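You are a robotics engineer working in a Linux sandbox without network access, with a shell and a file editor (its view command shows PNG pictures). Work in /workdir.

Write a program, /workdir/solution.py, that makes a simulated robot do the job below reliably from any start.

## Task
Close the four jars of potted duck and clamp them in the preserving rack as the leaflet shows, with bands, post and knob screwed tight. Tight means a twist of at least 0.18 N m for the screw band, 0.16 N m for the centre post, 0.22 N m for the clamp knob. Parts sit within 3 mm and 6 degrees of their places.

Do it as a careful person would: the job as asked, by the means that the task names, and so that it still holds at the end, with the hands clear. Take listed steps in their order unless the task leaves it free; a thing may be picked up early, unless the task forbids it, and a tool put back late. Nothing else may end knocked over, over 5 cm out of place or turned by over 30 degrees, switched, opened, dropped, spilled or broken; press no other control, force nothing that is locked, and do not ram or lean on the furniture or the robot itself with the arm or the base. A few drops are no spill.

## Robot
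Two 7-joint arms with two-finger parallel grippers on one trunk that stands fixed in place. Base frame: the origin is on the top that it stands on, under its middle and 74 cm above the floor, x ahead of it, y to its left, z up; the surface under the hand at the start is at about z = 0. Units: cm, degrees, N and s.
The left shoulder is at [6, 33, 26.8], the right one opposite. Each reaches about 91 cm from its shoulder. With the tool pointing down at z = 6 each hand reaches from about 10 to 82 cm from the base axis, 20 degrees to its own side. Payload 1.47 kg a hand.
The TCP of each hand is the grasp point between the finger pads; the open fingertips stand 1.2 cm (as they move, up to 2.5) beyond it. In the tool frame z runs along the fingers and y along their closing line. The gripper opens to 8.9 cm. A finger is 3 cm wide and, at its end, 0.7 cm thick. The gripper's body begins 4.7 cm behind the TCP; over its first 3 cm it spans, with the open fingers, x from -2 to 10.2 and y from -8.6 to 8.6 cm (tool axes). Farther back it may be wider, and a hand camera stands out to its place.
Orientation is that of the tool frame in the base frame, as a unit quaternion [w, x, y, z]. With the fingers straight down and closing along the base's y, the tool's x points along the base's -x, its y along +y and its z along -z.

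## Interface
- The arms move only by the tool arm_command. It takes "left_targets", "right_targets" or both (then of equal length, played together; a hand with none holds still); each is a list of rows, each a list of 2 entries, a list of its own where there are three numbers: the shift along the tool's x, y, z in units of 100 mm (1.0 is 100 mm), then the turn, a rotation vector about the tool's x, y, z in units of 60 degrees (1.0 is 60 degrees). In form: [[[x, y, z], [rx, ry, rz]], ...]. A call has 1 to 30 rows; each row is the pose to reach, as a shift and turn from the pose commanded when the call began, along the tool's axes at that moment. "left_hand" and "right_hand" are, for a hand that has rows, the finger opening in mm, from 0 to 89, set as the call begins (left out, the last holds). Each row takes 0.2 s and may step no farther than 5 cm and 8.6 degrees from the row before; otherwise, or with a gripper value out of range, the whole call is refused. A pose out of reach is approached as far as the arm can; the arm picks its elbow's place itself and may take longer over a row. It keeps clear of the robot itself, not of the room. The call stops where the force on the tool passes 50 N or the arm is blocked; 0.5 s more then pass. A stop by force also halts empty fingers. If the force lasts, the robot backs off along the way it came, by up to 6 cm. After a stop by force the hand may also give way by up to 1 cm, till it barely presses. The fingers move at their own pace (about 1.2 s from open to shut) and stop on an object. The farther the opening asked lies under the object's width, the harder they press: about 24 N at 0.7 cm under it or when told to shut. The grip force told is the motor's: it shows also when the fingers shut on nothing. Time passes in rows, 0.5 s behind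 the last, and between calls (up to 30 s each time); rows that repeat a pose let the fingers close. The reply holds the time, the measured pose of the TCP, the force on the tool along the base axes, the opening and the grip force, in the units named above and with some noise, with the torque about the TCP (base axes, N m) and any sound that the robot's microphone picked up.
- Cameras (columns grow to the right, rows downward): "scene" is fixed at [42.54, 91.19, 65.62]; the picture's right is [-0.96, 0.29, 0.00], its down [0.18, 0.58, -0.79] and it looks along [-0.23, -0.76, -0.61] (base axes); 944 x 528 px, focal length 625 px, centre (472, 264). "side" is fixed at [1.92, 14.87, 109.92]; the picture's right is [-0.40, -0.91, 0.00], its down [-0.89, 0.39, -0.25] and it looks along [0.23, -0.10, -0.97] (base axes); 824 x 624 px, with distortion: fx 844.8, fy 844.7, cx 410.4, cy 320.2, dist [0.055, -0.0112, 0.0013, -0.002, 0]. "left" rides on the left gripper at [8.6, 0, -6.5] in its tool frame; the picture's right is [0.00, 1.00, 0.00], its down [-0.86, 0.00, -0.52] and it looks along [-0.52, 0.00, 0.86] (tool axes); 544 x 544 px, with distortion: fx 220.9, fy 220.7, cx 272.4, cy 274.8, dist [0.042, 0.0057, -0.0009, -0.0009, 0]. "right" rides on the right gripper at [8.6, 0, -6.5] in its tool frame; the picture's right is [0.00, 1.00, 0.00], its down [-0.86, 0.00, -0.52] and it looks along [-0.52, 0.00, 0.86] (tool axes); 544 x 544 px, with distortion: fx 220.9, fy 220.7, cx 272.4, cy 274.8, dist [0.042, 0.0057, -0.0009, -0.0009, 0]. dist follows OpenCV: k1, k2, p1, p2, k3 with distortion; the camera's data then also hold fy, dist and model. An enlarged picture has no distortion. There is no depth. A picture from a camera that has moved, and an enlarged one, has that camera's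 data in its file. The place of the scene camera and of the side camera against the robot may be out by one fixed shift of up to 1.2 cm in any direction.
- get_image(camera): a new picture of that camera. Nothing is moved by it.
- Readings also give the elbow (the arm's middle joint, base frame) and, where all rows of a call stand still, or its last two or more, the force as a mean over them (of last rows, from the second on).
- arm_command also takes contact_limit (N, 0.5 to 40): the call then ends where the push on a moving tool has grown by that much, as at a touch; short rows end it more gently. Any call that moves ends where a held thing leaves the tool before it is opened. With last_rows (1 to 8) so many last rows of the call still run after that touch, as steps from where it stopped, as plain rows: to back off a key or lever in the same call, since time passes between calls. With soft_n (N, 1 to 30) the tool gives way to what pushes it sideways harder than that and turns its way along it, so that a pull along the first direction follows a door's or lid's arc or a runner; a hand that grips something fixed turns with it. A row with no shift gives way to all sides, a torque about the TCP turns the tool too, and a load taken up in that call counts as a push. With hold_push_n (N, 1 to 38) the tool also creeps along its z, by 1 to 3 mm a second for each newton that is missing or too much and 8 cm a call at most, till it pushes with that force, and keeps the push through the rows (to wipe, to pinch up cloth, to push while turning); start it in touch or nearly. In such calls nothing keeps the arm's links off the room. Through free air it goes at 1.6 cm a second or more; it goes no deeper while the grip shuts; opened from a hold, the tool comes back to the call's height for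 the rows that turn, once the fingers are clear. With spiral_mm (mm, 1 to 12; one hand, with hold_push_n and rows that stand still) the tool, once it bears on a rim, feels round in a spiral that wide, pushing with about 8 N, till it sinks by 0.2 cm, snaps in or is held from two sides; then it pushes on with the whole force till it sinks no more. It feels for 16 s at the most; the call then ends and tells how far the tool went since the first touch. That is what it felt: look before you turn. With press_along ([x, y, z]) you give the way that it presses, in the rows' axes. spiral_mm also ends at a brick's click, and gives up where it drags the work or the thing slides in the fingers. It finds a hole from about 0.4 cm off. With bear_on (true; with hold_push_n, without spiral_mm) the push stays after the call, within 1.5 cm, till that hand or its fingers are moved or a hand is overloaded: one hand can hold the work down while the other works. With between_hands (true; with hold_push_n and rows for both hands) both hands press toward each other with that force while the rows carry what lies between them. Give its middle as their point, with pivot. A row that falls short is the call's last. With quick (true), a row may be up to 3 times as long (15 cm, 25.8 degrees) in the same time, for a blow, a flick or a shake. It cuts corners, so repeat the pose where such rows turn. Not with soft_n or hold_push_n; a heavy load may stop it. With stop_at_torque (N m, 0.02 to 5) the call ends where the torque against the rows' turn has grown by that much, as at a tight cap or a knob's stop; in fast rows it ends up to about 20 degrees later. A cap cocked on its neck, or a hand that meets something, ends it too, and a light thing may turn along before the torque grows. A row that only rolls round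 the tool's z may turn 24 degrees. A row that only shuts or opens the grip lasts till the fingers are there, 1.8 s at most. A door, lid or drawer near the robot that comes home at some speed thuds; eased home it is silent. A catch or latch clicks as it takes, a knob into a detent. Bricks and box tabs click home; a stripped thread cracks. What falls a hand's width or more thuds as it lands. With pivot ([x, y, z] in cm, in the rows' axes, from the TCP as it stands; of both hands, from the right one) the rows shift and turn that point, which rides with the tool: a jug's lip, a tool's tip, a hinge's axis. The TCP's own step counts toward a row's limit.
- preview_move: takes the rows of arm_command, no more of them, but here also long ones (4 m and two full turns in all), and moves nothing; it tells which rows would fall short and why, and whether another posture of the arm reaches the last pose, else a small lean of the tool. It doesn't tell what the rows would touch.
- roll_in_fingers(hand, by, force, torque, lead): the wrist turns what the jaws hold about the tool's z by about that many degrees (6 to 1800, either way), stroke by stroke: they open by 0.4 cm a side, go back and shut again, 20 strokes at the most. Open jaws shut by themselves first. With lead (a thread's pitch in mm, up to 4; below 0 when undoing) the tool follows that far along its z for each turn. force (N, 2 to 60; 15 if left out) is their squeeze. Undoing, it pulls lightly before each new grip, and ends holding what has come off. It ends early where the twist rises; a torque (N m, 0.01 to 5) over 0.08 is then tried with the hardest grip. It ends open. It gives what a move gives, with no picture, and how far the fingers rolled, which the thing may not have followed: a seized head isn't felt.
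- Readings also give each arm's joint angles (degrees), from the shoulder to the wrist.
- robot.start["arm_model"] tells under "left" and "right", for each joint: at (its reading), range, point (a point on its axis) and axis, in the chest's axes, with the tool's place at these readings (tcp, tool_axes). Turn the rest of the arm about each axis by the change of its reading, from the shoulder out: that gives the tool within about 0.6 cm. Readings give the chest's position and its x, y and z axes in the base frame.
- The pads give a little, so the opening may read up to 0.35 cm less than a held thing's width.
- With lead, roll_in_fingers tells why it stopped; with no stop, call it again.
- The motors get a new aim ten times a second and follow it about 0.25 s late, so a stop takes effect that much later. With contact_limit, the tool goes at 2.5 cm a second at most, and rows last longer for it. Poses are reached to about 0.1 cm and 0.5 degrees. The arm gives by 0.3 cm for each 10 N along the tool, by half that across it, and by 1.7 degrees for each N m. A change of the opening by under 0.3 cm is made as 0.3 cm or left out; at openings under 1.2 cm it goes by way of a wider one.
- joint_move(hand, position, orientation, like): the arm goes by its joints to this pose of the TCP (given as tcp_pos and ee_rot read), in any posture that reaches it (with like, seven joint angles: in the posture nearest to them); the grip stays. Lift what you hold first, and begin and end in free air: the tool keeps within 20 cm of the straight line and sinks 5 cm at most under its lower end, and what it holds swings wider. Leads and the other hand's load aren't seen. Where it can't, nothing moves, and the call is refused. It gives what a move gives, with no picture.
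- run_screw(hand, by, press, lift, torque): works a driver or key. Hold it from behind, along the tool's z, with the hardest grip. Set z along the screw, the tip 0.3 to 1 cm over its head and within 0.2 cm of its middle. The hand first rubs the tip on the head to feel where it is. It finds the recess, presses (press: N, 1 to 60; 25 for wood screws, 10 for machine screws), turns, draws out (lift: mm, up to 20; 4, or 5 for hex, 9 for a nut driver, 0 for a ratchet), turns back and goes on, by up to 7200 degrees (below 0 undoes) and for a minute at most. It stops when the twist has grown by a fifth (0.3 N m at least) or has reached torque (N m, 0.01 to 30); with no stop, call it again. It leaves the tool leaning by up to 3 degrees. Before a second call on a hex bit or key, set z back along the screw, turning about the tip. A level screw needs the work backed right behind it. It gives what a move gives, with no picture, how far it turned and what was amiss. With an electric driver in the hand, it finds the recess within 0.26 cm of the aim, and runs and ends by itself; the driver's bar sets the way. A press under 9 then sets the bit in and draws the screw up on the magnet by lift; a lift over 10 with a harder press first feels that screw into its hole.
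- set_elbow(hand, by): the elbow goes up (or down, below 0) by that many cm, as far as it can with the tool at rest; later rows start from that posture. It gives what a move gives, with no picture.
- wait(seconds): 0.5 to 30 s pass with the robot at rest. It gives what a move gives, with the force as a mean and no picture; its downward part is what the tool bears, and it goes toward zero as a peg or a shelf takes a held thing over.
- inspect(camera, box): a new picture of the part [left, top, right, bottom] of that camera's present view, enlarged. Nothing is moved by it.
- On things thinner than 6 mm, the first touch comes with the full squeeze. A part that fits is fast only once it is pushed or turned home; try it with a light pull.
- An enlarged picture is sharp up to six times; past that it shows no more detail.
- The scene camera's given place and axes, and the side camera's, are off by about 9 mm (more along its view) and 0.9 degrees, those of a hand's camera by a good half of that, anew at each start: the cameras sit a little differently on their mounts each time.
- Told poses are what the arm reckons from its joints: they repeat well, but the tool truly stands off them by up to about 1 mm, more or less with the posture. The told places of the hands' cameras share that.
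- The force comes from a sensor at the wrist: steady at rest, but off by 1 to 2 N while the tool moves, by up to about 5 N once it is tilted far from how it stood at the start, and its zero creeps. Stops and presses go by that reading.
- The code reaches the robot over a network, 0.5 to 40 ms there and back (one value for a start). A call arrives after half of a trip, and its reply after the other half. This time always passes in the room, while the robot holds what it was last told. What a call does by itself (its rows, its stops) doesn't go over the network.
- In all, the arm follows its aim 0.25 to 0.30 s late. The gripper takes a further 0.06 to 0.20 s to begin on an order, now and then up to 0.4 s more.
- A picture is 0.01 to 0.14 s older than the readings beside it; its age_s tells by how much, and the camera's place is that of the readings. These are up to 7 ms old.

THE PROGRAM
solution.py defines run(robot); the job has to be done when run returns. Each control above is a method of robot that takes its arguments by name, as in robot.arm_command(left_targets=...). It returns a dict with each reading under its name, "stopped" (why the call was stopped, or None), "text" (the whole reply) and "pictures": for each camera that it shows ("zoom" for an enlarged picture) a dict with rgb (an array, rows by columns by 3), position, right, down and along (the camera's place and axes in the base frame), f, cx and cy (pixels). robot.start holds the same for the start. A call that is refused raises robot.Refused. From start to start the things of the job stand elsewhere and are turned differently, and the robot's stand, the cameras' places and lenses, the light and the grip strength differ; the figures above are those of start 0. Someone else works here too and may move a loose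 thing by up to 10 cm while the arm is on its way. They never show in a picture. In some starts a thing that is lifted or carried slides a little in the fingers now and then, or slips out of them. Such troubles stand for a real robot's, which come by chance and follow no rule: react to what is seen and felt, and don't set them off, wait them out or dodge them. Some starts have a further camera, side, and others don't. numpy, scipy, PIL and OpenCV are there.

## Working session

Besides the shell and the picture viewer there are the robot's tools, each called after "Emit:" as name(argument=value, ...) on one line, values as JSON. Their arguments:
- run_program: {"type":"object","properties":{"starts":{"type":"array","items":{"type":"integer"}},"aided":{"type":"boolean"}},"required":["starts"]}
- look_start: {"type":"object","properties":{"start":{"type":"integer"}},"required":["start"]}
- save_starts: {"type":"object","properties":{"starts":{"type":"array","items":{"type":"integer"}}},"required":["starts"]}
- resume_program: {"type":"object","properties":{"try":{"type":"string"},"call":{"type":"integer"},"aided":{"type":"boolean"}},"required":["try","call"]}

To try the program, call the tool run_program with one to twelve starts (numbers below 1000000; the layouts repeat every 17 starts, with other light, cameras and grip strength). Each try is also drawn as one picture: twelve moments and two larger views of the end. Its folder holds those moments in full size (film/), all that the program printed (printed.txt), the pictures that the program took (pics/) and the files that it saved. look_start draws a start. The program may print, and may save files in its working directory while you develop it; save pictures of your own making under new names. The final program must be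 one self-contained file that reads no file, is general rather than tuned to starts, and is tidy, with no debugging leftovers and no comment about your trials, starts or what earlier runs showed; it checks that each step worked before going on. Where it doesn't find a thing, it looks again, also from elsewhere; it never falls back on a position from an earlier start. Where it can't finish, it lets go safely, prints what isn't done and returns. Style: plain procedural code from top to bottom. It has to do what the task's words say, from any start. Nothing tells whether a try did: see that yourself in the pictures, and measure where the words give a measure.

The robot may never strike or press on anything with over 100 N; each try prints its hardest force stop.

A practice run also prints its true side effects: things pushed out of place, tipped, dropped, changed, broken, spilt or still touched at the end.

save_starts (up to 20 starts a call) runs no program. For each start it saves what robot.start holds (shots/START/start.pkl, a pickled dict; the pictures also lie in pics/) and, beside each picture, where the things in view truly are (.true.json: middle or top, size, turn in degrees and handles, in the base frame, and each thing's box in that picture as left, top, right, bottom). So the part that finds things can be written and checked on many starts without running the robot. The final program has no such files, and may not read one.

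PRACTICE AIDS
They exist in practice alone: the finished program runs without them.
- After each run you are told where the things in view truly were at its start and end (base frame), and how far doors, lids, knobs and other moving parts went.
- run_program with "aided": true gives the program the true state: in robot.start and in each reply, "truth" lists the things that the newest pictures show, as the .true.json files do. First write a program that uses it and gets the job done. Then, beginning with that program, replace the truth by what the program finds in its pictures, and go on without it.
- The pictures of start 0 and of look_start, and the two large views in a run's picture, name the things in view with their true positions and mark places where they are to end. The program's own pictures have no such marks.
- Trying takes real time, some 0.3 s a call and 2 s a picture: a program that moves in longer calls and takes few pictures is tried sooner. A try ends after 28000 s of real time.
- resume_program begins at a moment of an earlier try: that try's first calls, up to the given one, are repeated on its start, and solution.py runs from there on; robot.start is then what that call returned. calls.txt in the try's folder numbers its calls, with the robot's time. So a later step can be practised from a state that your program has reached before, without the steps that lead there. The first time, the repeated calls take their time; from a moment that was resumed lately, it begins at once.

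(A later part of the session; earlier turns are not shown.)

```bash
cd /workdir && ls -d runs/*; for d in runs/00[5-9]* runs/01[0-4]*; do echo "== $d $(wc -l < $d/printed.txt)"; done; grep -l "stop_at_torque\|Tz\|torque" runs/0*/solution.py
```

```text
runs/002_start0
runs/003_start0
runs/004_start0
runs/005_start0
runs/006_start0
runs/007_start0
runs/008_start0
runs/009_start0
runs/010_start0
runs/010_start1
runs/010_start10
runs/010_start11
runs/010_start2
runs/010_start3
runs/010_start4
runs/010_start5
runs/010_start6
runs/010_start7
runs/010_start8
runs/010_start9
runs/011_start0
runs/011_start6
runs/011_start8
runs/012_start0
runs/012_start1
runs/012_start2
runs/012_start3
runs/013_start0
runs/013_start1
runs/014_start0
runs/015_start12
runs/015_start9
runs/016_start0
runs/016_start1
runs/016_start2
runs/016_start3
runs/017_start0
runs/017_start1
runs/017_start2
runs/017_start3
runs/018_start0
runs/019_start0
== runs/005_start0 109
== runs/006_start0 77
== runs/007_start0 30
== runs/008_start0 60
== runs/009_start0 55
== runs/010_start0 4
== runs/010_start1 4
== runs/010_start10 4
== runs/010_start11 4
== runs/010_start2 4
== runs/010_start3 4
== runs/010_start4 4
== runs/010_start5 4
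== runs/010_start6 4
== runs/010_start7 4
== runs/010_start8 4
== runs/010_start9 4
== runs/011_start0 0
== runs/011_start6 0
== runs/011_start8 0
== runs/012_start0 196
== runs/012_start1 212
== runs/012_start2 204
== runs/012_start3 192
== runs/013_start0 1990
== runs/013_start1 2024
== runs/014_start0 58
runs/002_start0/solution.py
runs/003_start0/solution.py
runs/004_start0/solution.py
runs/005_start0/solution.py
runs/006_start0/solution.py
runs/007_start0/solution.py
runs/008_start0/solution.py
runs/009_start0/solution.py
runs/012_start0/solution.py
runs/012_start1/solution.py
runs/012_start2/solution.py
runs/012_start3/solution.py
runs/013_start0/solution.py
runs/013_start1/solution.py
runs/014_start0/solution.py
runs/015_start12/solution.py
runs/015_start9/solution.py
runs/016_start0/solution.py
runs/016_start1/solution.py
runs/016_start2/solution.py
runs/016_start3/solution.py
runs/017_start0/solution.py
runs/017_start1/solution.py
runs/017_start2/solution.py
runs/017_start3/solution.py
runs/018_start0/solution.py
runs/019_start0/solution.py
```

```bash
cd /workdir && for d in 006 007 008 009; do echo "== $d"; cut -c1-210 runs/${d}_start0/printed.txt | grep -v "^---" | tail -60; done | head -230
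```

```text
== 006
t 221.8 right [28.13, -1.06, 16.08] [0.001, -0.707, 0.707, 0.001] F [0.2, -0.2, -0.2] T [0.05, 0.02, -0.01] gap 5.12 23.7 J [-34.2, 66.6, 107.3, 134.3, -61.6, 85.2, -167.5] stop None
t 224.4 right [36.73, 13.53, 16.05] [-0.002, -0.091, 0.996, 0.0] F [0.0, 0.1, 0.1] T [0.03, 0.01, 0.0] gap 5.12 23.5 J [-1.6, 54.3, 81.4, 98.0, -54.9, 78.4, -100.5] stop None
t 225.6 right [36.75, 13.51, 11.84] [0.0, -0.092, 0.996, 0.002] F [0.2, -0.2, -0.2] T [0.03, 0.03, 0.0] gap 5.12 23.3 J [-1.1, 56.5, 77.7, 100.7, -57.9, 73.7, -99.2] stop None
t 229.7 right [36.79, 13.53, 9.85] [-0.001, -0.092, 0.996, 0.001] F [0.2, 0.2, 0.6] T [-0.03, 0.03, 0.0] gap 5.12 23.7 J [-0.6, 58.4, 76.3, 101.3, -60.0, 72.5, -98.4] stop stopped in row 17 (right hand): the fo
   TRUE potted duck jar [19.6, 44.8, 4.5] -24.0 0 [0.9, 8.1]
   TRUE potted duck jar [23.8, 35.9, 4.5] 32.0 0 [0.9, 8.1]
   TRUE potted duck jar [36.8, 13.5, 4.3] 81.0 0 [0.7, 7.9]
   TRUE potted duck jar [20.3, 53.6, 4.5] 46.0 0 [0.9, 8.1]
   TRUE screw band [36.8, 13.5, 8.3] 10.0 0 [7.2, 9.3]
   TRUE screw band [28.2, -8.8, 2.0] 90.0 0 [0.9, 3.0]
   TRUE screw band [28.9, -21.0, 2.0] -159.0 0 [0.9, 3.0]
   TRUE screw band [40.0, -29.0, 1.7] -127.0 16 [-0.3, 3.7]
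roll {'by': 180, 'lead': 3, 'torque': 0.24, 'force': 15}
t 238.0 right [36.81, 13.51, 9.76] [0.0, 0.996, 0.09, 0.001] F [0.3, -0.3, 0.1] T [0.05, 0.04, 0.0] gap 6.43 0.1 J [29.0, 28.9, 31.2, 105.3, -18.9, 50.9, 58.7] stop None
   >> left_mean force: [0.23, -0.3, 0.38] | right_mean force: [0.44, -0.04, 0.13] | fingers rolled: 180.0 | strokes: 2
   TRUE preserving rack [31.8, 17.0, 1.0] -79.0 0 [0.0, 2.1]
   TRUE potted duck jar [19.6, 44.8, 4.5] -24.0 0 [0.9, 8.1]
   TRUE potted duck jar [23.8, 35.9, 4.5] 32.0 0 [0.9, 8.1]
   TRUE potted duck jar [36.7, 13.5, 4.3] -85.0 0 [0.7, 7.9]
   TRUE potted duck jar [20.3, 53.6, 4.5] 46.0 0 [0.9, 8.1]
   TRUE screw band [36.7, 13.5, 8.2] -170.0 0 [7.2, 9.3]
   TRUE screw band [28.2, -8.8, 2.0] 90.0 0 [0.9, 3.0]
   TRUE screw band [28.9, -21.0, 2.0] -159.0 0 [0.9, 3.0]
   TRUE screw band [40.0, -29.0, 1.7] -127.0 16 [-0.3, 3.7]
roll {'by': 180, 'lead': 3, 'torque': 0.24, 'force': 15}
t 255.9 right [36.79, 13.52, 9.7] [0.0, 0.996, 0.089, 0.002] F [0.2, 0.0, 0.1] T [0.01, 0.03, -0.01] gap 6.43 0.2 J [33.1, 27.8, 26.4, 105.5, -15.8, 50.2, 56.9] stop None
   >> left_mean force: [0.13, -0.27, 0.35] | right_mean force: [0.19, 0.0, 0.83] | fingers rolled: 180.0 | strokes: 3
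   TRUE preserving rack [31.8, 17.0, 1.0] -79.0 0 [0.0, 2.1]
   TRUE potted duck jar [19.6, 44.8, 4.5] -24.0 0 [0.9, 8.1]
   TRUE potted duck jar [23.8, 35.9, 4.5] 32.0 0 [0.9, 8.1]
   TRUE potted duck jar [36.9, 13.6, 4.3] 101.0 0 [0.7, 7.9]
   TRUE potted duck jar [20.3, 53.6, 4.5] 46.0 0 [0.9, 8.1]
   TRUE screw band [36.9, 13.6, 8.2] 10.0 0 [7.2, 9.3]
   TRUE screw band [28.2, -8.8, 2.0] 90.0 0 [0.9, 3.0]
   TRUE screw band [28.9, -21.0, 2.0] -159.0 0 [0.9, 3.0]
   TRUE screw band [40.0, -29.0, 1.7] -127.0 16 [-0.3, 3.7]
roll {'by': 180, 'lead': 3, 'torque': 0.24, 'force': 15}
t 273.6 right [36.88, 13.51, 9.62] [0.0, 0.996, 0.087, 0.004] F [0.3, -0.1, 0.1] T [0.02, 0.03, -0.01] gap 6.43 0.0 J [36.2, 27.1, 22.8, 105.8, -13.9, 49.5, 55.9] stop None
   >> left_mean force: [-0.04, -0.3, 0.27] | right_mean force: [0.28, -0.1, 0.53] | fingers rolled: 180.0 | strokes: 3
   TRUE preserving rack [31.8, 17.0, 1.0] -79.0 0 [0.0, 2.1]
   TRUE potted duck jar [19.6, 44.8, 4.5] -24.0 0 [0.9, 8.1]
   TRUE potted duck jar [23.8, 35.9, 4.5] 32.0 0 [0.9, 8.1]
   TRUE potted duck jar [36.8, 13.5, 4.3] -71.0 0 [0.7, 7.9]
   TRUE potted duck jar [20.3, 53.6, 4.5] 46.0 0 [0.9, 8.1]
   TRUE screw band [36.8, 13.5, 8.2] -171.0 0 [7.2, 9.3]
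   TRUE screw band [28.2, -8.8, 2.0] 90.0 0 [0.9, 3.0]
   TRUE screw band [28.9, -21.0, 2.0] -159.0 0 [0.9, 3.0]
   TRUE screw band [40.0, -29.0, 1.7] -127.0 16 [-0.3, 3.7]
roll {'by': 180, 'lead': 3, 'torque': 0.24, 'force': 15}
t 291.6 right [36.93, 13.49, 9.63] [0.0, 0.996, 0.086, 0.006] F [0.2, -0.2, 0.0] T [0.03, 0.02, -0.01] gap 6.43 0.1 J [38.6, 26.7, 20.1, 105.9, -12.5, 49.1, 55.0] stop None
   >> left_mean force: [-0.12, -0.2, 0.21] | right_mean force: [0.21, -0.18, 0.36] | fingers rolled: 180.0 | strokes: 3
   TRUE preserving rack [31.8, 17.0, 1.0] -79.0 0 [0.0, 2.1]
   TRUE potted duck jar [19.6, 44.8, 4.5] -24.0 0 [0.9, 8.1]
   TRUE potted duck jar [23.8, 35.9, 4.5] 32.0 0 [0.9, 8.1]
   TRUE potted duck jar [36.9, 13.5, 4.3] 115.0 0 [0.7, 7.9]
   TRUE potted duck jar [20.3, 53.6, 4.5] 46.0 0 [0.9, 8.1]
   TRUE screw band [36.9, 13.5, 8.2] 9.0 0 [7.2, 9.3]
   TRUE screw band [28.2, -8.8, 2.0] 90.0 0 [0.9, 3.0]
   TRUE screw band [28.9, -21.0, 2.0] -159.0 0 [0.9, 3.0]
   TRUE screw band [40.0, -29.0, 1.7] -127.0 16 [-0.3, 3.7]
== 007
    TRUE [('preser', [31.8, 17.0, 1.0], -79.0, 0), ('potted', [36.8, 13.5, 4.3], 81.0, 0), ('glass ', [36.7, 13.5, 7.9], -80.0, 0), ('screw ', [36.8, 13.5, 8.3], 10.0, 0)]
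    TRUE [('preser', [31.8, 17.0, 1.0], -79.0, 0), ('potted', [36.8, 13.6, 4.3], 81.0, 0), ('glass ', [36.7, 13.6, 7.9], -80.0, 0), ('screw ', [36.8, 13.6, 8.3], 10.0, 0)]
push 10
t 233.9 right [36.82, 13.64, 9.78] [0.0, 0.169, 0.986, 0.003] F [-0.1, -2.4, 9.3] T [-0.14, 0.03, 0.03] gap 5.12 23.7 J [0.8, 54.1, 72.4, 101.8, -56.0, 68.6, -70.2] stop None
   >> right joints allow a turn about the tool's z of: [270.0, -110.0]
    TRUE [('preser', [31.8, 17.0, 1.0], -79.0, 0), ('potted', [36.8, 13.6, 4.3], 81.0, 0), ('glass ', [36.7, 13.6, 7.9], -80.0, 0), ('screw ', [36.8, 13.6, 8.2], -20.0, 0)]
push 10
t 235.5 right [36.82, 13.66, 9.75] [0.001, 0.418, 0.909, 0.002] F [-0.4, -3.3, 10.8] T [-0.1, 0.1, 0.02] gap 5.12 22.5 J [2.8, 49.7, 68.0, 102.3, -51.3, 65.2, -42.4] stop None
   >> right joints allow a turn about the tool's z of: [240.0, -140.0]
    TRUE [('preser', [31.8, 17.0, 1.0], -79.0, 0), ('potted', [36.8, 13.6, 4.3], 81.0, 0), ('glass ', [36.7, 13.6, 7.9], -80.0, 0), ('screw ', [36.8, 13.6, 8.2], -49.0, 0)]
push 10
t 237.2 right [36.83, 13.66, 9.71] [0.001, 0.639, 0.769, 0.004] F [-0.5, -3.0, 9.2] T [-0.03, 0.1, 0.02] gap 5.12 23.1 J [5.3, 45.3, 63.1, 103.0, -46.3, 61.6, -15.0] stop None
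   >> right joints allow a turn about the tool's z of: [210.0, -170.0]
    TRUE [('preser', [31.8, 17.0, 1.0], -79.0, 0), ('potted', [36.8, 13.6, 4.3], 81.0, 0), ('glass ', [36.7, 13.6, 7.9], -80.0, 0), ('screw ', [36.8, 13.6, 8.2], -79.0, 0)]
push 20
t 238.8 right [36.86, 13.78, 8.79] [-0.001, 0.816, 0.578, 0.006] F [0.3, -1.5, 12.7] T [0.02, 0.08, 0.01] gap 5.08 22.7 J [9.1, 42.0, 56.9, 103.7, -41.9, 57.4, 12.6] stop None
   >> right joints allow a turn about the tool's z of: [180.0, -200.0]
    TRUE [('preser', [31.8, 17.0, 1.0], -79.0, 0), ('potted', [36.8, 13.6, 4.3], 80.0, 0), ('glass ', [36.8, 13.6, 7.9], -80.0, 0), ('screw ', [36.8, 13.6, 8.1], -105.0, 0)]
push 20
t 240.4 right [36.89, 13.73, 8.13] [0.0, 0.937, 0.35, 0.004] F [-1.6, -6.8, 20.1] T [0.0, 0.17, 0.17] gap 4.99 21.2 J [13.6, 39.1, 50.6, 104.0, -37.0, 54.6, 39.3] stop None
   >> right joints allow a turn about the tool's z of: [190.0, -230.0]
    TRUE [('preser', [31.8, 17.0, 1.0], -79.0, 0), ('potted', [36.8, 13.6, 4.3], 70.0, 0), ('glass ', [36.7, 13.7, 7.9], -90.0, 0), ('screw ', [36.8, 13.7, 8.1], -128.0, 0)]
push 30
t 242.0 right [37.1, 13.72, 8.07] [0.001, 0.995, 0.095, 0.006] F [-1.4, -9.1, 28.3] T [-0.45, 0.11, 0.23] gap 5.04 22.4 J [18.4, 36.0, 44.2, 104.4, -31.9, 52.4, 66.3] stop None
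   >> right joints allow a turn about the tool's z of: [160.0, -260.0]
    TRUE [('preser', [31.8, 17.0, 1.0], -79.0, 0), ('potted', [36.8, 13.7, 4.2], 42.0, 0), ('glass ', [36.8, 13.7, 7.9], -118.0, 0), ('screw ', [36.8, 13.7, 8.1], -156.0, 0)]
push 30
t 243.6 right [37.07, 13.58, 8.08] [0.002, 0.986, -0.165, 0.001] F [-3.2, -13.6, 29.7] T [-0.39, 0.26, 0.28] gap 5.04 22.9 J [23.2, 33.5, 38.0, 104.6, -26.2, 51.1, 92.5] stop None
   >> right joints allow a turn about the tool's z of: [130.0, -290.0]
    TRUE [('preser', [31.8, 17.0, 1.0], -79.0, 0), ('potted', [36.8, 13.6, 4.2], 12.0, 0), ('glass ', [36.7, 13.7, 7.9], -148.0, 0), ('screw ', [36.8, 13.7, 8.1], 174.0, 0)]
== 008
    TRUE [('preser', [31.8, 17.0, 1.0], -79.0, 0), ('potted', [36.8, 13.5, 4.3], 81.0, 0), ('glass ', [36.7, 13.5, 7.9], -80.0, 0), ('screw ', [36.8, 13.5, 8.3], 10.0, 0)]
t 232.3 right [36.83, 13.63, 9.82] [0.001, -0.092, 0.996, 0.002] F [-0.2, -2.2, 8.6] T [-0.08, 0.05, 0.02] gap 5.12 22.9 J [-0.5, 58.3, 76.2, 101.2, -60.1, 72.2, -98.3] stop None
t 233.9 right [36.83, 13.64, 9.76] [-0.001, 0.337, 0.941, 0.003] F [0.0, -3.1, 9.0] T [-0.12, 0.07, 0.02] gap 5.12 23.1 J [2.0, 51.3, 69.6, 102.1, -52.8, 66.3, -51.7] stop None
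    TRUE [('preser', [31.8, 17.0, 1.0], -79.0, 0), ('potted', [36.8, 13.6, 4.3], 81.0, 0), ('glass ', [36.7, 13.6, 7.9], -80.0, 0), ('screw ', [36.8, 13.6, 8.2], -39.0, 0)]
t 235.5 right [36.83, 13.63, 9.7] [-0.001, 0.704, 0.71, 0.003] F [-0.8, -2.3, 7.2] T [-0.03, 0.02, 0.02] gap 5.12 23.2 J [6.2, 44.0, 61.5, 103.0, -44.4, 60.7, -5.9] stop None
    TRUE [('preser', [31.8, 17.0, 1.0], -79.0, 0), ('potted', [36.8, 13.6, 4.3], 81.0, 0), ('glass ', [36.7, 13.6, 7.9], -80.0, 0), ('screw ', [36.8, 13.6, 8.1], -90.0, 0)]
t 237.1 right [36.84, 13.66, 9.65] [0.001, 0.938, 0.347, 0.003] F [1.0, -2.2, 7.2] T [0.09, -0.01, 0.03] gap 5.12 23.0 J [12.7, 37.6, 51.9, 103.8, -35.7, 56.2, 39.0] stop None
    TRUE [('preser', [31.8, 17.0, 1.0], -79.0, 0), ('potted', [36.8, 13.6, 4.3], 80.0, 0), ('glass ', [36.7, 13.6, 7.9], -80.0, 0), ('screw ', [36.8, 13.7, 8.1], -139.0, 0)]
t 238.7 right [36.85, 13.63, 9.55] [-0.002, 0.997, -0.08, 0.003] F [0.1, -2.1, 7.0] T [-0.06, 0.07, 0.02] gap 5.12 23.0 J [20.4, 32.6, 41.6, 104.8, -27.0, 52.5, 83.5] stop None
    TRUE [('preser', [31.8, 17.0, 1.0], -79.0, 0), ('potted', [36.8, 13.6, 4.3], 80.0, 0), ('glass ', [36.7, 13.6, 7.9], -80.0, 0), ('screw ', [36.8, 13.6, 8.0], 171.0, 0)]
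t 240.3 right [36.84, 13.62, 9.55] [-0.002, 0.997, -0.08, 0.002] F [0.2, -0.1, 0.0] T [0.03, 0.02, 0.01] gap 6.04 0.1 J [20.4, 32.6, 41.6, 104.8, -26.9, 52.6, 83.5] stop None
t 242.9 right [36.72, 13.55, 9.1] [0.0, -0.093, 0.996, 0.002] F [0.1, 0.0, 0.0] T [0.02, 0.02, 0.0] gap 6.04 0.0 J [1.0, 54.3, 71.6, 102.2, -56.1, 67.8, -100.2] stop None
t 243.9 right [36.83, 13.48, 9.89] [0.0, -0.091, 0.996, 0.002] F [0.0, -0.1, -0.1] T [0.02, 0.0, 0.0] gap 6.04 0.0 J [0.7, 53.6, 72.1, 101.9, -55.3, 68.5, -100.4] stop None
t 245.6 right [36.83, 13.49, 9.91] [0.0, -0.091, 0.996, 0.002] F [0.1, -0.1, 0.2] T [0.01, 0.0, 0.0] gap 5.12 22.6 J [0.8, 53.5, 72.1, 101.9, -55.3, 68.5, -100.4] stop None
t 248.2 right [36.86, 13.62, 9.84] [0.001, -0.09, 0.996, 0.003] F [-0.5, -2.7, 8.4] T [-0.01, 0.05, -0.02] gap 5.12 23.5 J [1.0, 53.6, 71.9, 101.8, -55.3, 68.3, -100.3] stop None
t 249.8 right [36.86, 13.64, 9.77] [0.002, 0.338, 0.941, 0.002] F [-0.9, -3.1, 8.7] T [-0.08, 0.08, 0.02] gap 5.12 23.4 J [4.6, 46.5, 64.5, 102.6, -47.6, 62.7, -54.3] stop None
    TRUE [('preser', [31.8, 17.0, 1.0], -79.0, 0), ('potted', [36.9, 13.6, 4.3], 80.0, 0), ('glass ', [36.8, 13.6, 7.9], -80.0, 0), ('screw ', [36.9, 13.6, 8.0], 121.0, 0)]
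t 251.4 right [36.88, 13.65, 9.65] [0.001, 0.702, 0.712, 0.002] F [-0.3, -0.5, 7.6] T [0.07, -0.01, 0.02] gap 5.12 22.8 J [10.1, 40.0, 55.6, 103.4, -38.9, 57.9, -9.4] stop None
    TRUE [('preser', [31.8, 17.0, 1.0], -79.0, 0), ('potted', [36.9, 13.6, 4.3], 80.0, 0), ('glass ', [36.8, 13.6, 7.9], -80.0, 0), ('screw ', [36.9, 13.6, 7.9], 72.0, 0)]
t 253.2 right [36.89, 13.65, 9.53] [-0.001, 0.938, 0.347, 0.003] F [-1.0, -0.7, 7.8] T [0.1, 0.04, 0.03] gap 5.08 23.1 J [17.1, 34.5, 45.7, 104.4, -30.3, 53.7, 35.7] stop None
    TRUE [('preser', [31.8, 17.0, 1.0], -79.0, 0), ('potted', [36.9, 13.6, 4.3], 80.0, 0), ('glass ', [36.8, 13.6, 7.9], -80.0, 0), ('screw ', [36.9, 13.6, 7.9], 23.0, 0)]
t 254.8 right [36.93, 13.64, 9.4] [-0.002, 0.997, -0.083, 0.002] F [0.7, -0.8, 7.3] T [-0.07, 0.05, 0.02] gap 5.08 22.8 J [25.4, 30.7, 35.3, 105.0, -22.3, 51.1, 80.7] stop None
    TRUE [('preser', [31.8, 17.0, 1.0], -79.0, 0), ('potted', [36.9, 13.6, 4.3], 80.0, 0), ('glass ', [36.8, 13.6, 7.9], -80.0, 0), ('screw ', [36.9, 13.6, 7.8], -26.0, 0)]
t 256.4 right [36.91, 13.63, 9.39] [-0.002, 0.997, -0.083, 0.001] F [0.2, -0.1, -0.1] T [0.01, 0.03, -0.01] gap 6.0 0.1 J [25.5, 30.6, 35.3, 105.0, -22.3, 51.1, 80.7] stop None
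t 259.0 right [36.81, 13.53, 8.92] [-0.001, -0.095, 0.995, 0.002] F [0.2, -0.2, 0.0] T [0.05, 0.03, 0.0] gap 6.0 0.0 J [2.6, 50.9, 67.9, 102.5, -52.4, 64.9, -102.3] stop None
t 260.0 right [36.84, 13.5, 9.74] [-0.001, -0.092, 0.996, 0.001] F [0.1, -0.1, 0.1] T [0.02, 0.02, -0.01] gap 6.0 0.0 J [2.4, 50.2, 68.5, 102.2, -51.5, 65.6, -102.4] stop None
t 261.9 right [36.83, 13.51, 9.75] [-0.001, -0.092, 0.996, 0.001] F [0.2, -0.2, 0.3] T [0.04, 0.01, 0.0] gap 5.04 23.7 J [2.4, 50.2, 68.5, 102.2, -51.5, 65.6, -102.4] stop None
t 264.5 right [36.83, 13.6, 9.75] [0.0, -0.091, 0.996, 0.001] F [-0.6, -2.5, 8.7] T [-0.07, 0.04, -0.02] gap 5.04 23.2 J [2.6, 50.2, 68.4, 102.1, -51.5, 65.6, -102.4] stop None
t 266.1 right [36.85, 13.65, 9.68] [0.002, 0.336, 0.942, 0.001] F [-1.2, -2.8, 8.7] T [-0.07, 0.09, 0.02] gap 5.04 24.3 J [7.0, 43.3, 60.4, 102.9, -43.5, 60.4, -56.8] stop None
    TRUE [('preser', [31.8, 17.0, 1.0], -79.0, 0), ('potted', [36.9, 13.6, 4.3], 80.0, 0), ('glass ', [36.8, 13.6, 7.9], -80.0, 0), ('screw ', [36.9, 13.6, 7.8], -76.0, 0)]
t 267.7 right [36.82, 13.67, 9.64] [-0.001, 0.703, 0.711, 0.002] F [-0.4, -0.9, 7.5] T [-0.03, 0.01, 0.04] gap 5.04 23.1 J [13.0, 37.2, 51.3, 104.0, -34.7, 55.6, -11.7] stop None
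    TRUE [('preser', [31.8, 17.0, 1.0], -79.0, 0), ('potted', [36.8, 13.6, 4.3], 37.0, 0), ('glass ', [36.7, 13.7, 7.9], -123.0, 0), ('screw ', [36.8, 13.6, 7.8], -125.0, 0)]
t 269.6 right [36.9, 13.67, 9.63] [-0.002, 0.938, 0.347, 0.003] F [-0.6, -0.5, 6.8] T [0.0, -0.11, -0.02] gap 5.08 23.9 J [20.7, 32.4, 41.2, 104.7, -26.5, 52.5, 33.3] stop None
    TRUE [('preser', [31.8, 17.0, 1.0], -79.0, 0), ('potted', [36.8, 13.6, 4.3], -12.0, 0), ('glass ', [36.8, 13.7, 7.9], -173.0, 0), ('screw ', [36.9, 13.6, 7.8], -175.0, 0)]
t 271.2 right [36.9, 13.63, 9.6] [-0.002, 0.997, -0.079, 0.003] F [-0.7, -1.0, 7.5] T [-0.05, 0.08, 0.05] gap 5.08 23.3 J [29.1, 29.2, 31.1, 105.2, -19.3, 50.6, 78.4] stop None
    TRUE [('preser', [31.8, 17.0, 1.0], -79.0, 0), ('potted', [36.8, 13.6, 4.3], -62.0, 0), ('glass ', [36.9, 13.7, 7.9], 138.0, 0), ('screw ', [36.8, 13.6, 7.8], 136.0, 0)]
t 272.6 right [36.9, 13.59, 9.59] [-0.001, 0.997, -0.079, 0.003] F [0.1, -0.1, 0.1] T [0.03, 0.02, 0.0] gap 6.0 0.0 J [29.1, 29.2, 31.0, 105.2, -19.3, 50.6, 78.4] stop None
t 275.2 right [36.82, 13.56, 9.07] [0.001, -0.094, 0.996, 0.003] F [0.1, -0.2, -0.1] T [0.04, 0.02, -0.01] gap 6.0 0.1 J [4.2, 47.6, 64.8, 103.1, -49.0, 62.4, -103.8] stop None
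t 276.2 right [36.78, 13.52, 9.64] [0.002, -0.092, 0.996, 0.002] F [0.1, -0.2, -0.1] T [0.05, 0.02, 0.0] gap 6.0 0.1 J [4.0, 47.1, 65.2, 102.9, -48.3, 62.9, -103.9] stop None
t 278.3 right [36.79, 13.52, 9.66] [0.001, -0.092, 0.996, 0.0] F [0.1, -0.3, 0.1] T [0.05, 0.03, -0.01] gap 5.08 23.7 J [4.1, 47.1, 65.1, 102.7, -48.2, 63.2, -103.9] stop None
t 280.9 right [36.82, 13.61, 9.62] [0.002, -0.092, 0.996, 0.0] F [-0.7, -2.5, 8.8] T [-0.07, 0.07, -0.01] gap 5.08 23.4 J [4.4, 47.2, 65.0, 102.5, -48.3, 63.2, -103.9] stop None
t 282.5 right [36.82, 13.6, 9.62] [0.001, -0.092, 0.996, 0.0] F [0.1, -0.2, 0.0] T [0.04, 0.0, -0.01] gap 6.0 0.0 J [4.4, 47.1, 65.0, 102.6, -48.2, 63.1, -103.9] stop None
t 283.4 right [36.82, 13.37, 11.38] [0.001, -0.087, 0.996, 0.001] F [0.1, -0.4, 0.1] T [0.07, 0.01, -0.02] gap 6.0 0.1 J [3.2, 45.4, 66.5, 102.4, -46.5, 64.5, -104.3] stop None
t 284.6 right [36.79, 13.38, 11.38] [0.001, -0.087, 0.996, 0.001] F [0.1, -0.2, 0.1] T [0.04, 0.01, -0.01] gap 3.29 0.1 J [3.2, 45.4, 66.5, 102.5, -46.4, 64.5, -104.3] stop None
t 286.2 right [36.76, 13.52, 11.29] [0.001, -0.087, 0.996, 0.0] F [-0.1, -0.8, 0.8] T [0.05, 0.01, -0.01] gap 3.29 0.1 J [3.6, 45.6, 66.3, 102.2, -46.5, 64.6, -104.3] stop stopped in row 5 (right hand): the for
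t 289.4 right [36.79, 13.66, 11.3] [0.002, -0.088, 0.996, 0.0] F [-1.1, -4.5, 16.8] T [-0.19, 0.07, -0.04] gap 2.88 4.8 J [4.0, 45.7, 66.1, 101.9, -46.5, 64.7, -104.3] stop None
t 290.3 right [36.94, 13.58, 11.27] [0.001, -0.052, 0.999, -0.001] F [0.2, -0.1, 0.1] T [0.03, 0.02, -0.01] gap 3.31 0.0 J [4.4, 45.0, 65.1, 101.7, -45.5, 64.3, -101.0] stop stopped in row 3 (right hand): the h
    TRUE [('preser', [31.8, 17.0, 1.0], -79.0, 0), ('potted', [36.8, 13.6, 4.3], -63.0, 0), ('glass ', [36.8, 13.6, 7.9], 137.0, 0), ('screw ', [36.8, 13.6, 7.8], 133.0, 0)]
t 292.3 right [37.15, 13.69, 11.18] [0.002, 0.155, 0.988, 0.001] F [1.4, -3.9, 15.1] T [-0.21, 0.07, 0.05] gap 3.44 1.7 J [6.9, 42.0, 60.9, 101.8, -41.7, 61.9, -79.4] stop None
    TRUE [('preser', [31.8, 17.0, 1.0], -79.0, 0), ('potted', [36.8, 13.6, 4.3], -77.0, 0), ('glass ', [36.8, 13.7, 7.9], 123.0, 0), ('screw ', [36.7, 13.6, 7.7], 118.0, 0)]
t 294.9 right [37.18, 13.83, 11.23] [0.003, 0.155, 0.988, -0.001] F [0.4, -6.9, 25.3] T [-0.44, 0.14, 0.05] gap 3.17 4.8 J [7.4, 42.1, 60.6, 101.3, -41.8, 62.3, -79.4] stop None
t 296.3 right [37.23, 13.64, 11.24] [0.003, 0.354, 0.935, 0.0] F [0.4, -9.8, 27.1] T [-0.52, 0.31, 0.22] gap 3.19 4.3 J [9.7, 38.9, 56.5, 102.1, -37.7, 60.0, -58.0] stop None
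    TRUE [('preser', [31.8, 17.0, 1.0], -79.0, 0), ('potted', [36.7, 13.6, 4.2], -97.0, 0), ('glass ', [36.8, 13.7, 7.9], 102.0, 0), ('screw ', [36.7, 13.6, 7.7], 96.0, 0)]
t 297.7 right [37.22, 13.56, 11.29] [0.003, 0.542, 0.841, -0.001] F [0.4, -11.5, 25.5] T [-0.42, 0.26, 0.17] gap 3.17 4.1 J [12.6, 36.1, 52.1, 102.5, -33.5, 58.2, -36.6] stop None
    TRUE [('preser', [31.8, 17.0, 1.0], -79.0, 0), ('potted', [36.7, 13.6, 4.3], -118.0, 1), ('glass ', [36.8, 13.7, 7.9], 81.0, 1), ('screw ', [36.7, 13.7, 7.8], 75.0, 1)]
t 300.3 right [37.26, 13.63, 11.25] [0.003, 0.542, 0.841, -0.001] F [-0.7, -15.2, 34.8] T [-0.58, 0.37, 0.21] gap 3.24 6.1 J [12.8, 36.2, 51.9, 102.3, -33.6, 58.3, -36.5] stop None
t 302.0 right [37.34, 13.83, 10.97] [0.006, 0.705, 0.709, 0.007] F [1.2, -6.3, 24.7] T [-0.2, -0.14, 0.16] gap 4.15 5.0 J [16.6, 33.8, 46.8, 103.1, -30.4, 55.6, -14.2] stop None
    TRUE [('preser', [31.8, 17.0, 1.0], -79.0, 0), ('potted', [36.8, 13.6, 4.3], -130.0, 0), ('glass ', [36.8, 13.6, 7.9], 69.0, 0), ('screw ', [36.8, 13.7, 7.7], 63.0, 0)]
t 304.1 right [37.68, 14.14, 11.16] [0.001, 0.838, 0.545, 0.016] F [4.2, -4.1, 33.3] T [-0.35, -0.2, 0.13] gap 3.19 6.7 J [20.5, 31.7, 41.7, 103.2, -26.9, 53.5, 7.8] stop None
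    TRUE [('preser', [31.8, 17.0, 1.0], -79.0, 0), ('potted', [36.7, 13.6, 4.2], -135.0, 0), ('glass ', [36.8, 13.6, 7.9], 64.0, 0), ('screw ', [36.7, 13.6, 7.7], 58.0, 0)]
== 009
    TRUE [('preser', [31.8, 17.0, 1.0], -79.0, 0), ('potted', [36.8, 13.6, 4.3], -62.0, 0), ('glass ', [36.9, 13.7, 7.9], 138.0, 0), ('screw ', [36.8, 13.6, 7.8], 136.0, 0)]
t 274.1 right [36.74, 13.48, 23.49] [-0.001, 0.996, -0.084, 0.0] F [0.0, -0.4, 0.1] T [0.06, 0.0, -0.01] gap 6.0 0.1 J [27.6, 19.5, 34.1, 94.5, -11.4, 69.6, 73.7] stop None
like [  63.    2.  -33.  146.  109.   62. -148.]
t 279.2 right [36.86, 4.91, 18.47] [-0.432, 0.562, 0.561, 0.428] F [-0.3, -0.2, -3.3] T [0.49, -0.01, -0.04] gap 6.0 0.1 J [49.3, 2.1, -19.1, 145.7, 108.2, 62.0, -147.7] stop None
   >> 
t 280.9 right [36.77, 4.85, 6.34] [-0.428, 0.561, 0.56, 0.434] F [-0.2, 0.0, -3.3] T [0.49, -0.02, -0.03] gap 7.2 0.1 J [45.9, 25.9, -16.8, 141.5, 117.8, 74.8, -164.4] stop None
t 284.7 right [36.82, 12.63, 4.29] [-0.428, 0.561, 0.56, 0.434] F [-0.1, -0.3, -3.3] T [0.5, -0.01, -0.01] gap 7.2 0.1 J [51.7, 33.6, -12.3, 131.5, 127.6, 70.4, -163.3] stop None
t 286.6 right [36.83, 12.62, 4.29] [-0.428, 0.561, 0.56, 0.434] F [-0.1, -0.3, -3.1] T [0.49, -0.02, -0.01] gap 5.12 23.4 J [51.6, 33.6, -12.3, 131.5, 127.6, 70.4, -163.3] stop None
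    TRUE [('preser', [31.8, 17.0, 1.0], -79.0, 0), ('potted', [36.8, 13.6, 4.3], -62.0, 0), ('glass ', [36.9, 13.7, 7.9], 138.0, 0), ('screw ', [36.8, 13.6, 7.8], 136.0, 0)]
like [ -3. -62.  -0. 159. -37.  72.  78.]
t 292.3 left [29.28, 47.16, 30.19] [-0.191, 0.76, 0.564, 0.261] F [0.1, -0.3, 0.1] T [0.02, 0.02, 0.0] gap 6.43 0.0 J [-3.0, -62.4, -0.3, 159.1, -37.2, 72.4, 78.2] stop None
   >> 
t 293.3 left [29.28, 47.16, 30.19] [-0.191, 0.76, 0.564, 0.261] F [0.1, -0.2, 0.3] T [-0.01, 0.03, 0.0] gap 6.04 0.1 J [-3.0, -62.4, -0.3, 159.1, -37.2, 72.4, 78.2] stop None
like [-23. -65.  13. 161. -22.  64. 154.]
t 295.6 left [29.31, 47.21, 30.21] [0.048, 0.136, 0.937, 0.318] F [-0.1, -0.3, 0.1] T [0.02, -0.01, -0.01] gap 6.04 0.1 J [-25.3, -65.0, 14.1, 160.7, -20.0, 63.1, 152.6] stop None
   >> 
t 296.4 left [29.3, 47.2, 30.2] [0.048, 0.137, 0.937, 0.318] F [-0.2, -0.5, 0.0] T [0.05, -0.02, -0.01] gap 6.04 0.1 J [-25.2, -65.1, 14.0, 160.7, -20.1, 63.1, 152.5] stop None
like [ 32. -20.   1. 138.   0.  62. 122.]
t 298.3 left [36.78, 13.53, 22.0] [-0.004, 0.708, 0.706, 0.001] F [0.2, 0.0, 0.3] T [-0.02, 0.03, -0.01] gap 6.04 0.0 J [29.5, -19.6, 2.7, 137.9, 0.7, 62.0, 121.6] stop None
   >> 
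t 299.2 left [36.9, 13.51, 14.05] [0.002, 0.707, 0.707, -0.001] F [-0.6, 0.0, 0.4] T [-0.01, -0.08, -0.01] gap 6.04 0.2 J [28.7, -12.9, 3.4, 146.2, 1.3, 46.5, 121.2] stop None
every row is in reach
t 301.9 left [36.88, 13.53, 9.33] [0.002, 0.707, 0.707, -0.001] F [0.1, -0.1, 0.4] T [0.01, 0.02, -0.01] gap 6.04 0.0 J [28.3, -6.6, 3.9, 149.3, 1.0, 37.1, 121.4] stop None
   >> left joints allow a turn about the tool's z of: [300.0, -50.0]
t 303.8 left [36.86, 13.52, 9.37] [0.002, 0.707, 0.707, -0.001] F [-1.4, 0.4, 0.4] T [0.01, -0.05, -0.03] gap 5.12 23.4 J [28.3, -6.7, 3.9, 149.2, 1.0, 37.2, 121.4] stop None
t 305.2 left [36.86, 13.53, 9.37] [0.002, 0.721, 0.693, -0.001] F [-1.4, 0.4, 0.5] T [-0.03, -0.07, 0.22] gap 5.12 24.0 J [28.4, -6.6, 3.8, 149.2, 1.0, 37.2, 119.2] stop None
   R [1.7, -0.7, -3.2] [0.51, 0.07, -0.27]
t 306.6 left [36.84, 13.48, 9.36] [0.004, 0.741, 0.672, -0.001] F [-2.8, -0.2, 1.2] T [0.03, 0.12, 0.18] gap 5.12 23.0 J [28.7, -6.7, 3.6, 149.3, 1.2, 37.1, 115.7] stop None
   R [1.9, -0.4, -3.3] [0.51, 0.03, -0.22]
    TRUE [('preser', [31.8, 17.0, 1.0], -79.0, 0), ('potted', [36.9, 13.6, 4.3], -62.0, 0), ('glass ', [36.9, 13.7, 7.9], 137.0, 0), ('screw ', [36.9, 13.6, 7.8], 133.0, 0)]
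t 308.0 left [36.87, 13.46, 9.35] [0.002, 0.756, 0.655, -0.003] F [-3.2, 0.4, 1.4] T [-0.01, 0.0, 0.33] gap 5.08 23.5 J [28.8, -6.6, 3.4, 149.1, 1.3, 37.2, 113.0] stop None
   R [1.8, -0.4, -3.4] [0.55, 0.01, -0.39]
t 309.4 left [36.86, 13.48, 9.35] [0.003, 0.773, 0.635, -0.003] F [-3.8, 0.0, 1.4] T [-0.03, -0.02, 0.37] gap 5.04 22.5 J [29.0, -6.6, 3.2, 149.1, 1.4, 37.3, 109.8] stop None
   R [1.7, 0.0, -3.0] [0.5, 0.08, -0.4]
    TRUE [('preser', [31.8, 17.0, 1.0], -79.0, 0), ('potted', [36.9, 13.6, 4.3], -62.0, 0), ('glass ', [36.9, 13.7, 7.9], 137.0, 0), ('screw ', [36.9, 13.6, 7.8], 132.0, 0)]
t 310.8 left [36.85, 13.51, 9.35] [0.004, 0.789, 0.615, -0.004] F [-3.1, -0.7, 0.3] T [-0.08, -0.05, 0.38] gap 5.08 22.2 J [29.2, -6.7, 2.9, 149.3, 1.5, 37.2, 106.7] stop None
   R [1.5, 0.0, -2.6] [0.5, 0.17, -0.43]
t 312.2 left [36.83, 13.44, 9.34] [0.002, 0.803, 0.596, -0.002] F [-3.7, -0.2, 1.4] T [-0.01, 0.1, 0.44] gap 5.08 22.5 J [29.3, -6.6, 3.0, 149.1, 1.0, 37.3, 104.7] stop None
   R [1.8, 0.1, -3.1] [0.56, 0.06, -0.48]
    TRUE [('preser', [31.8, 17.0, 1.0], -79.0, 0), ('potted', [36.9, 13.6, 4.3], -63.0, 0), ('glass ', [36.9, 13.7, 7.9], 136.0, 0), ('screw ', [36.9, 13.6, 7.8], 131.0, 0)]
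t 313.6 left [36.83, 13.53, 9.35] [0.003, 0.819, 0.574, -0.002] F [-3.5, -0.1, 1.2] T [-0.02, 0.13, 0.38] gap 5.08 23.4 J [29.5, -6.7, 2.7, 149.4, 1.2, 37.0, 101.3] stop None
   R [1.8, -0.7, -2.9] [0.61, 0.04, -0.45]
t 315.0 left [36.84, 13.54, 9.35] [0.005, 0.834, 0.551, -0.002] F [-3.6, 0.3, 1.2] T [0.04, 0.17, 0.35] gap 5.12 23.6 J [29.6, -6.7, 2.5, 149.4, 1.2, 37.0, 98.1] stop None
   R [2.2, -0.9, -3.1] [0.59, 0.03, -0.41]
    TRUE [('preser', [31.8, 17.0, 1.0], -79.0, 0), ('potted', [36.9, 13.6, 4.3], -63.0, 0), ('glass ', [36.9, 13.7, 7.9], 136.0, 0), ('screw ', [36.9, 13.6, 7.8], 131.0, 0)]
t 316.4 left [36.85, 13.6, 9.35] [0.005, 0.85, 0.527, -0.002] F [-3.4, 0.9, 0.8] T [0.06, 0.1, 0.32] gap 5.12 23.5 J [29.8, -6.8, 2.3, 149.4, 1.2, 36.9, 94.7] stop None
   R [2.4, -1.2, -3.2] [0.59, 0.03, -0.37]
t 317.8 left [36.85, 13.58, 9.36] [0.003, 0.864, 0.503, -0.003] F [-2.8, 1.1, 0.3] T [0.0, 0.03, 0.25] gap 5.12 23.1 J [29.9, -6.6, 2.1, 149.2, 1.2, 37.3, 91.5] stop None
   R [2.5, -1.2, -3.0] [0.57, 0.07, -0.31]
    TRUE [('preser', [31.8, 17.0, 1.0], -79.0, 0), ('potted', [36.9, 13.6, 4.3], -62.0, 0), ('glass ', [36.9, 13.7, 7.9], 136.0, 0), ('screw ', [36.9, 13.6, 7.8], 131.0, 0)]
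t 319.2 left [36.82, 13.58, 9.36] [0.004, 0.877, 0.481, -0.001] F [-2.8, 0.7, 0.0] T [0.02, 0.11, 0.16] gap 5.08 23.0 J [30.1, -6.8, 2.0, 149.4, 0.9, 37.1, 88.9] stop None
   R [2.4, -1.4, -2.9] [0.56, 0.01, -0.23]
t 320.5 left [36.83, 13.52, 9.36] [0.003, 0.89, 0.456, 0.0] F [-4.1, 0.8, 1.6] T [0.02, 0.1, 0.08] gap 5.04 21.7 J [30.3, -6.7, 1.9, 149.4, 0.7, 37.0, 85.9] stop None
   R [2.9, -1.7, -3.1] [0.63, 0.0, -0.11]
    TRUE [('preser', [31.8, 17.0, 1.0], -79.0, 0), ('potted', [36.9, 13.6, 4.3], -62.0, 0), ('glass ', [36.9, 13.6, 7.9], 136.0, 0), ('screw ', [36.9, 13.6, 7.8], 131.0, 0)]
```

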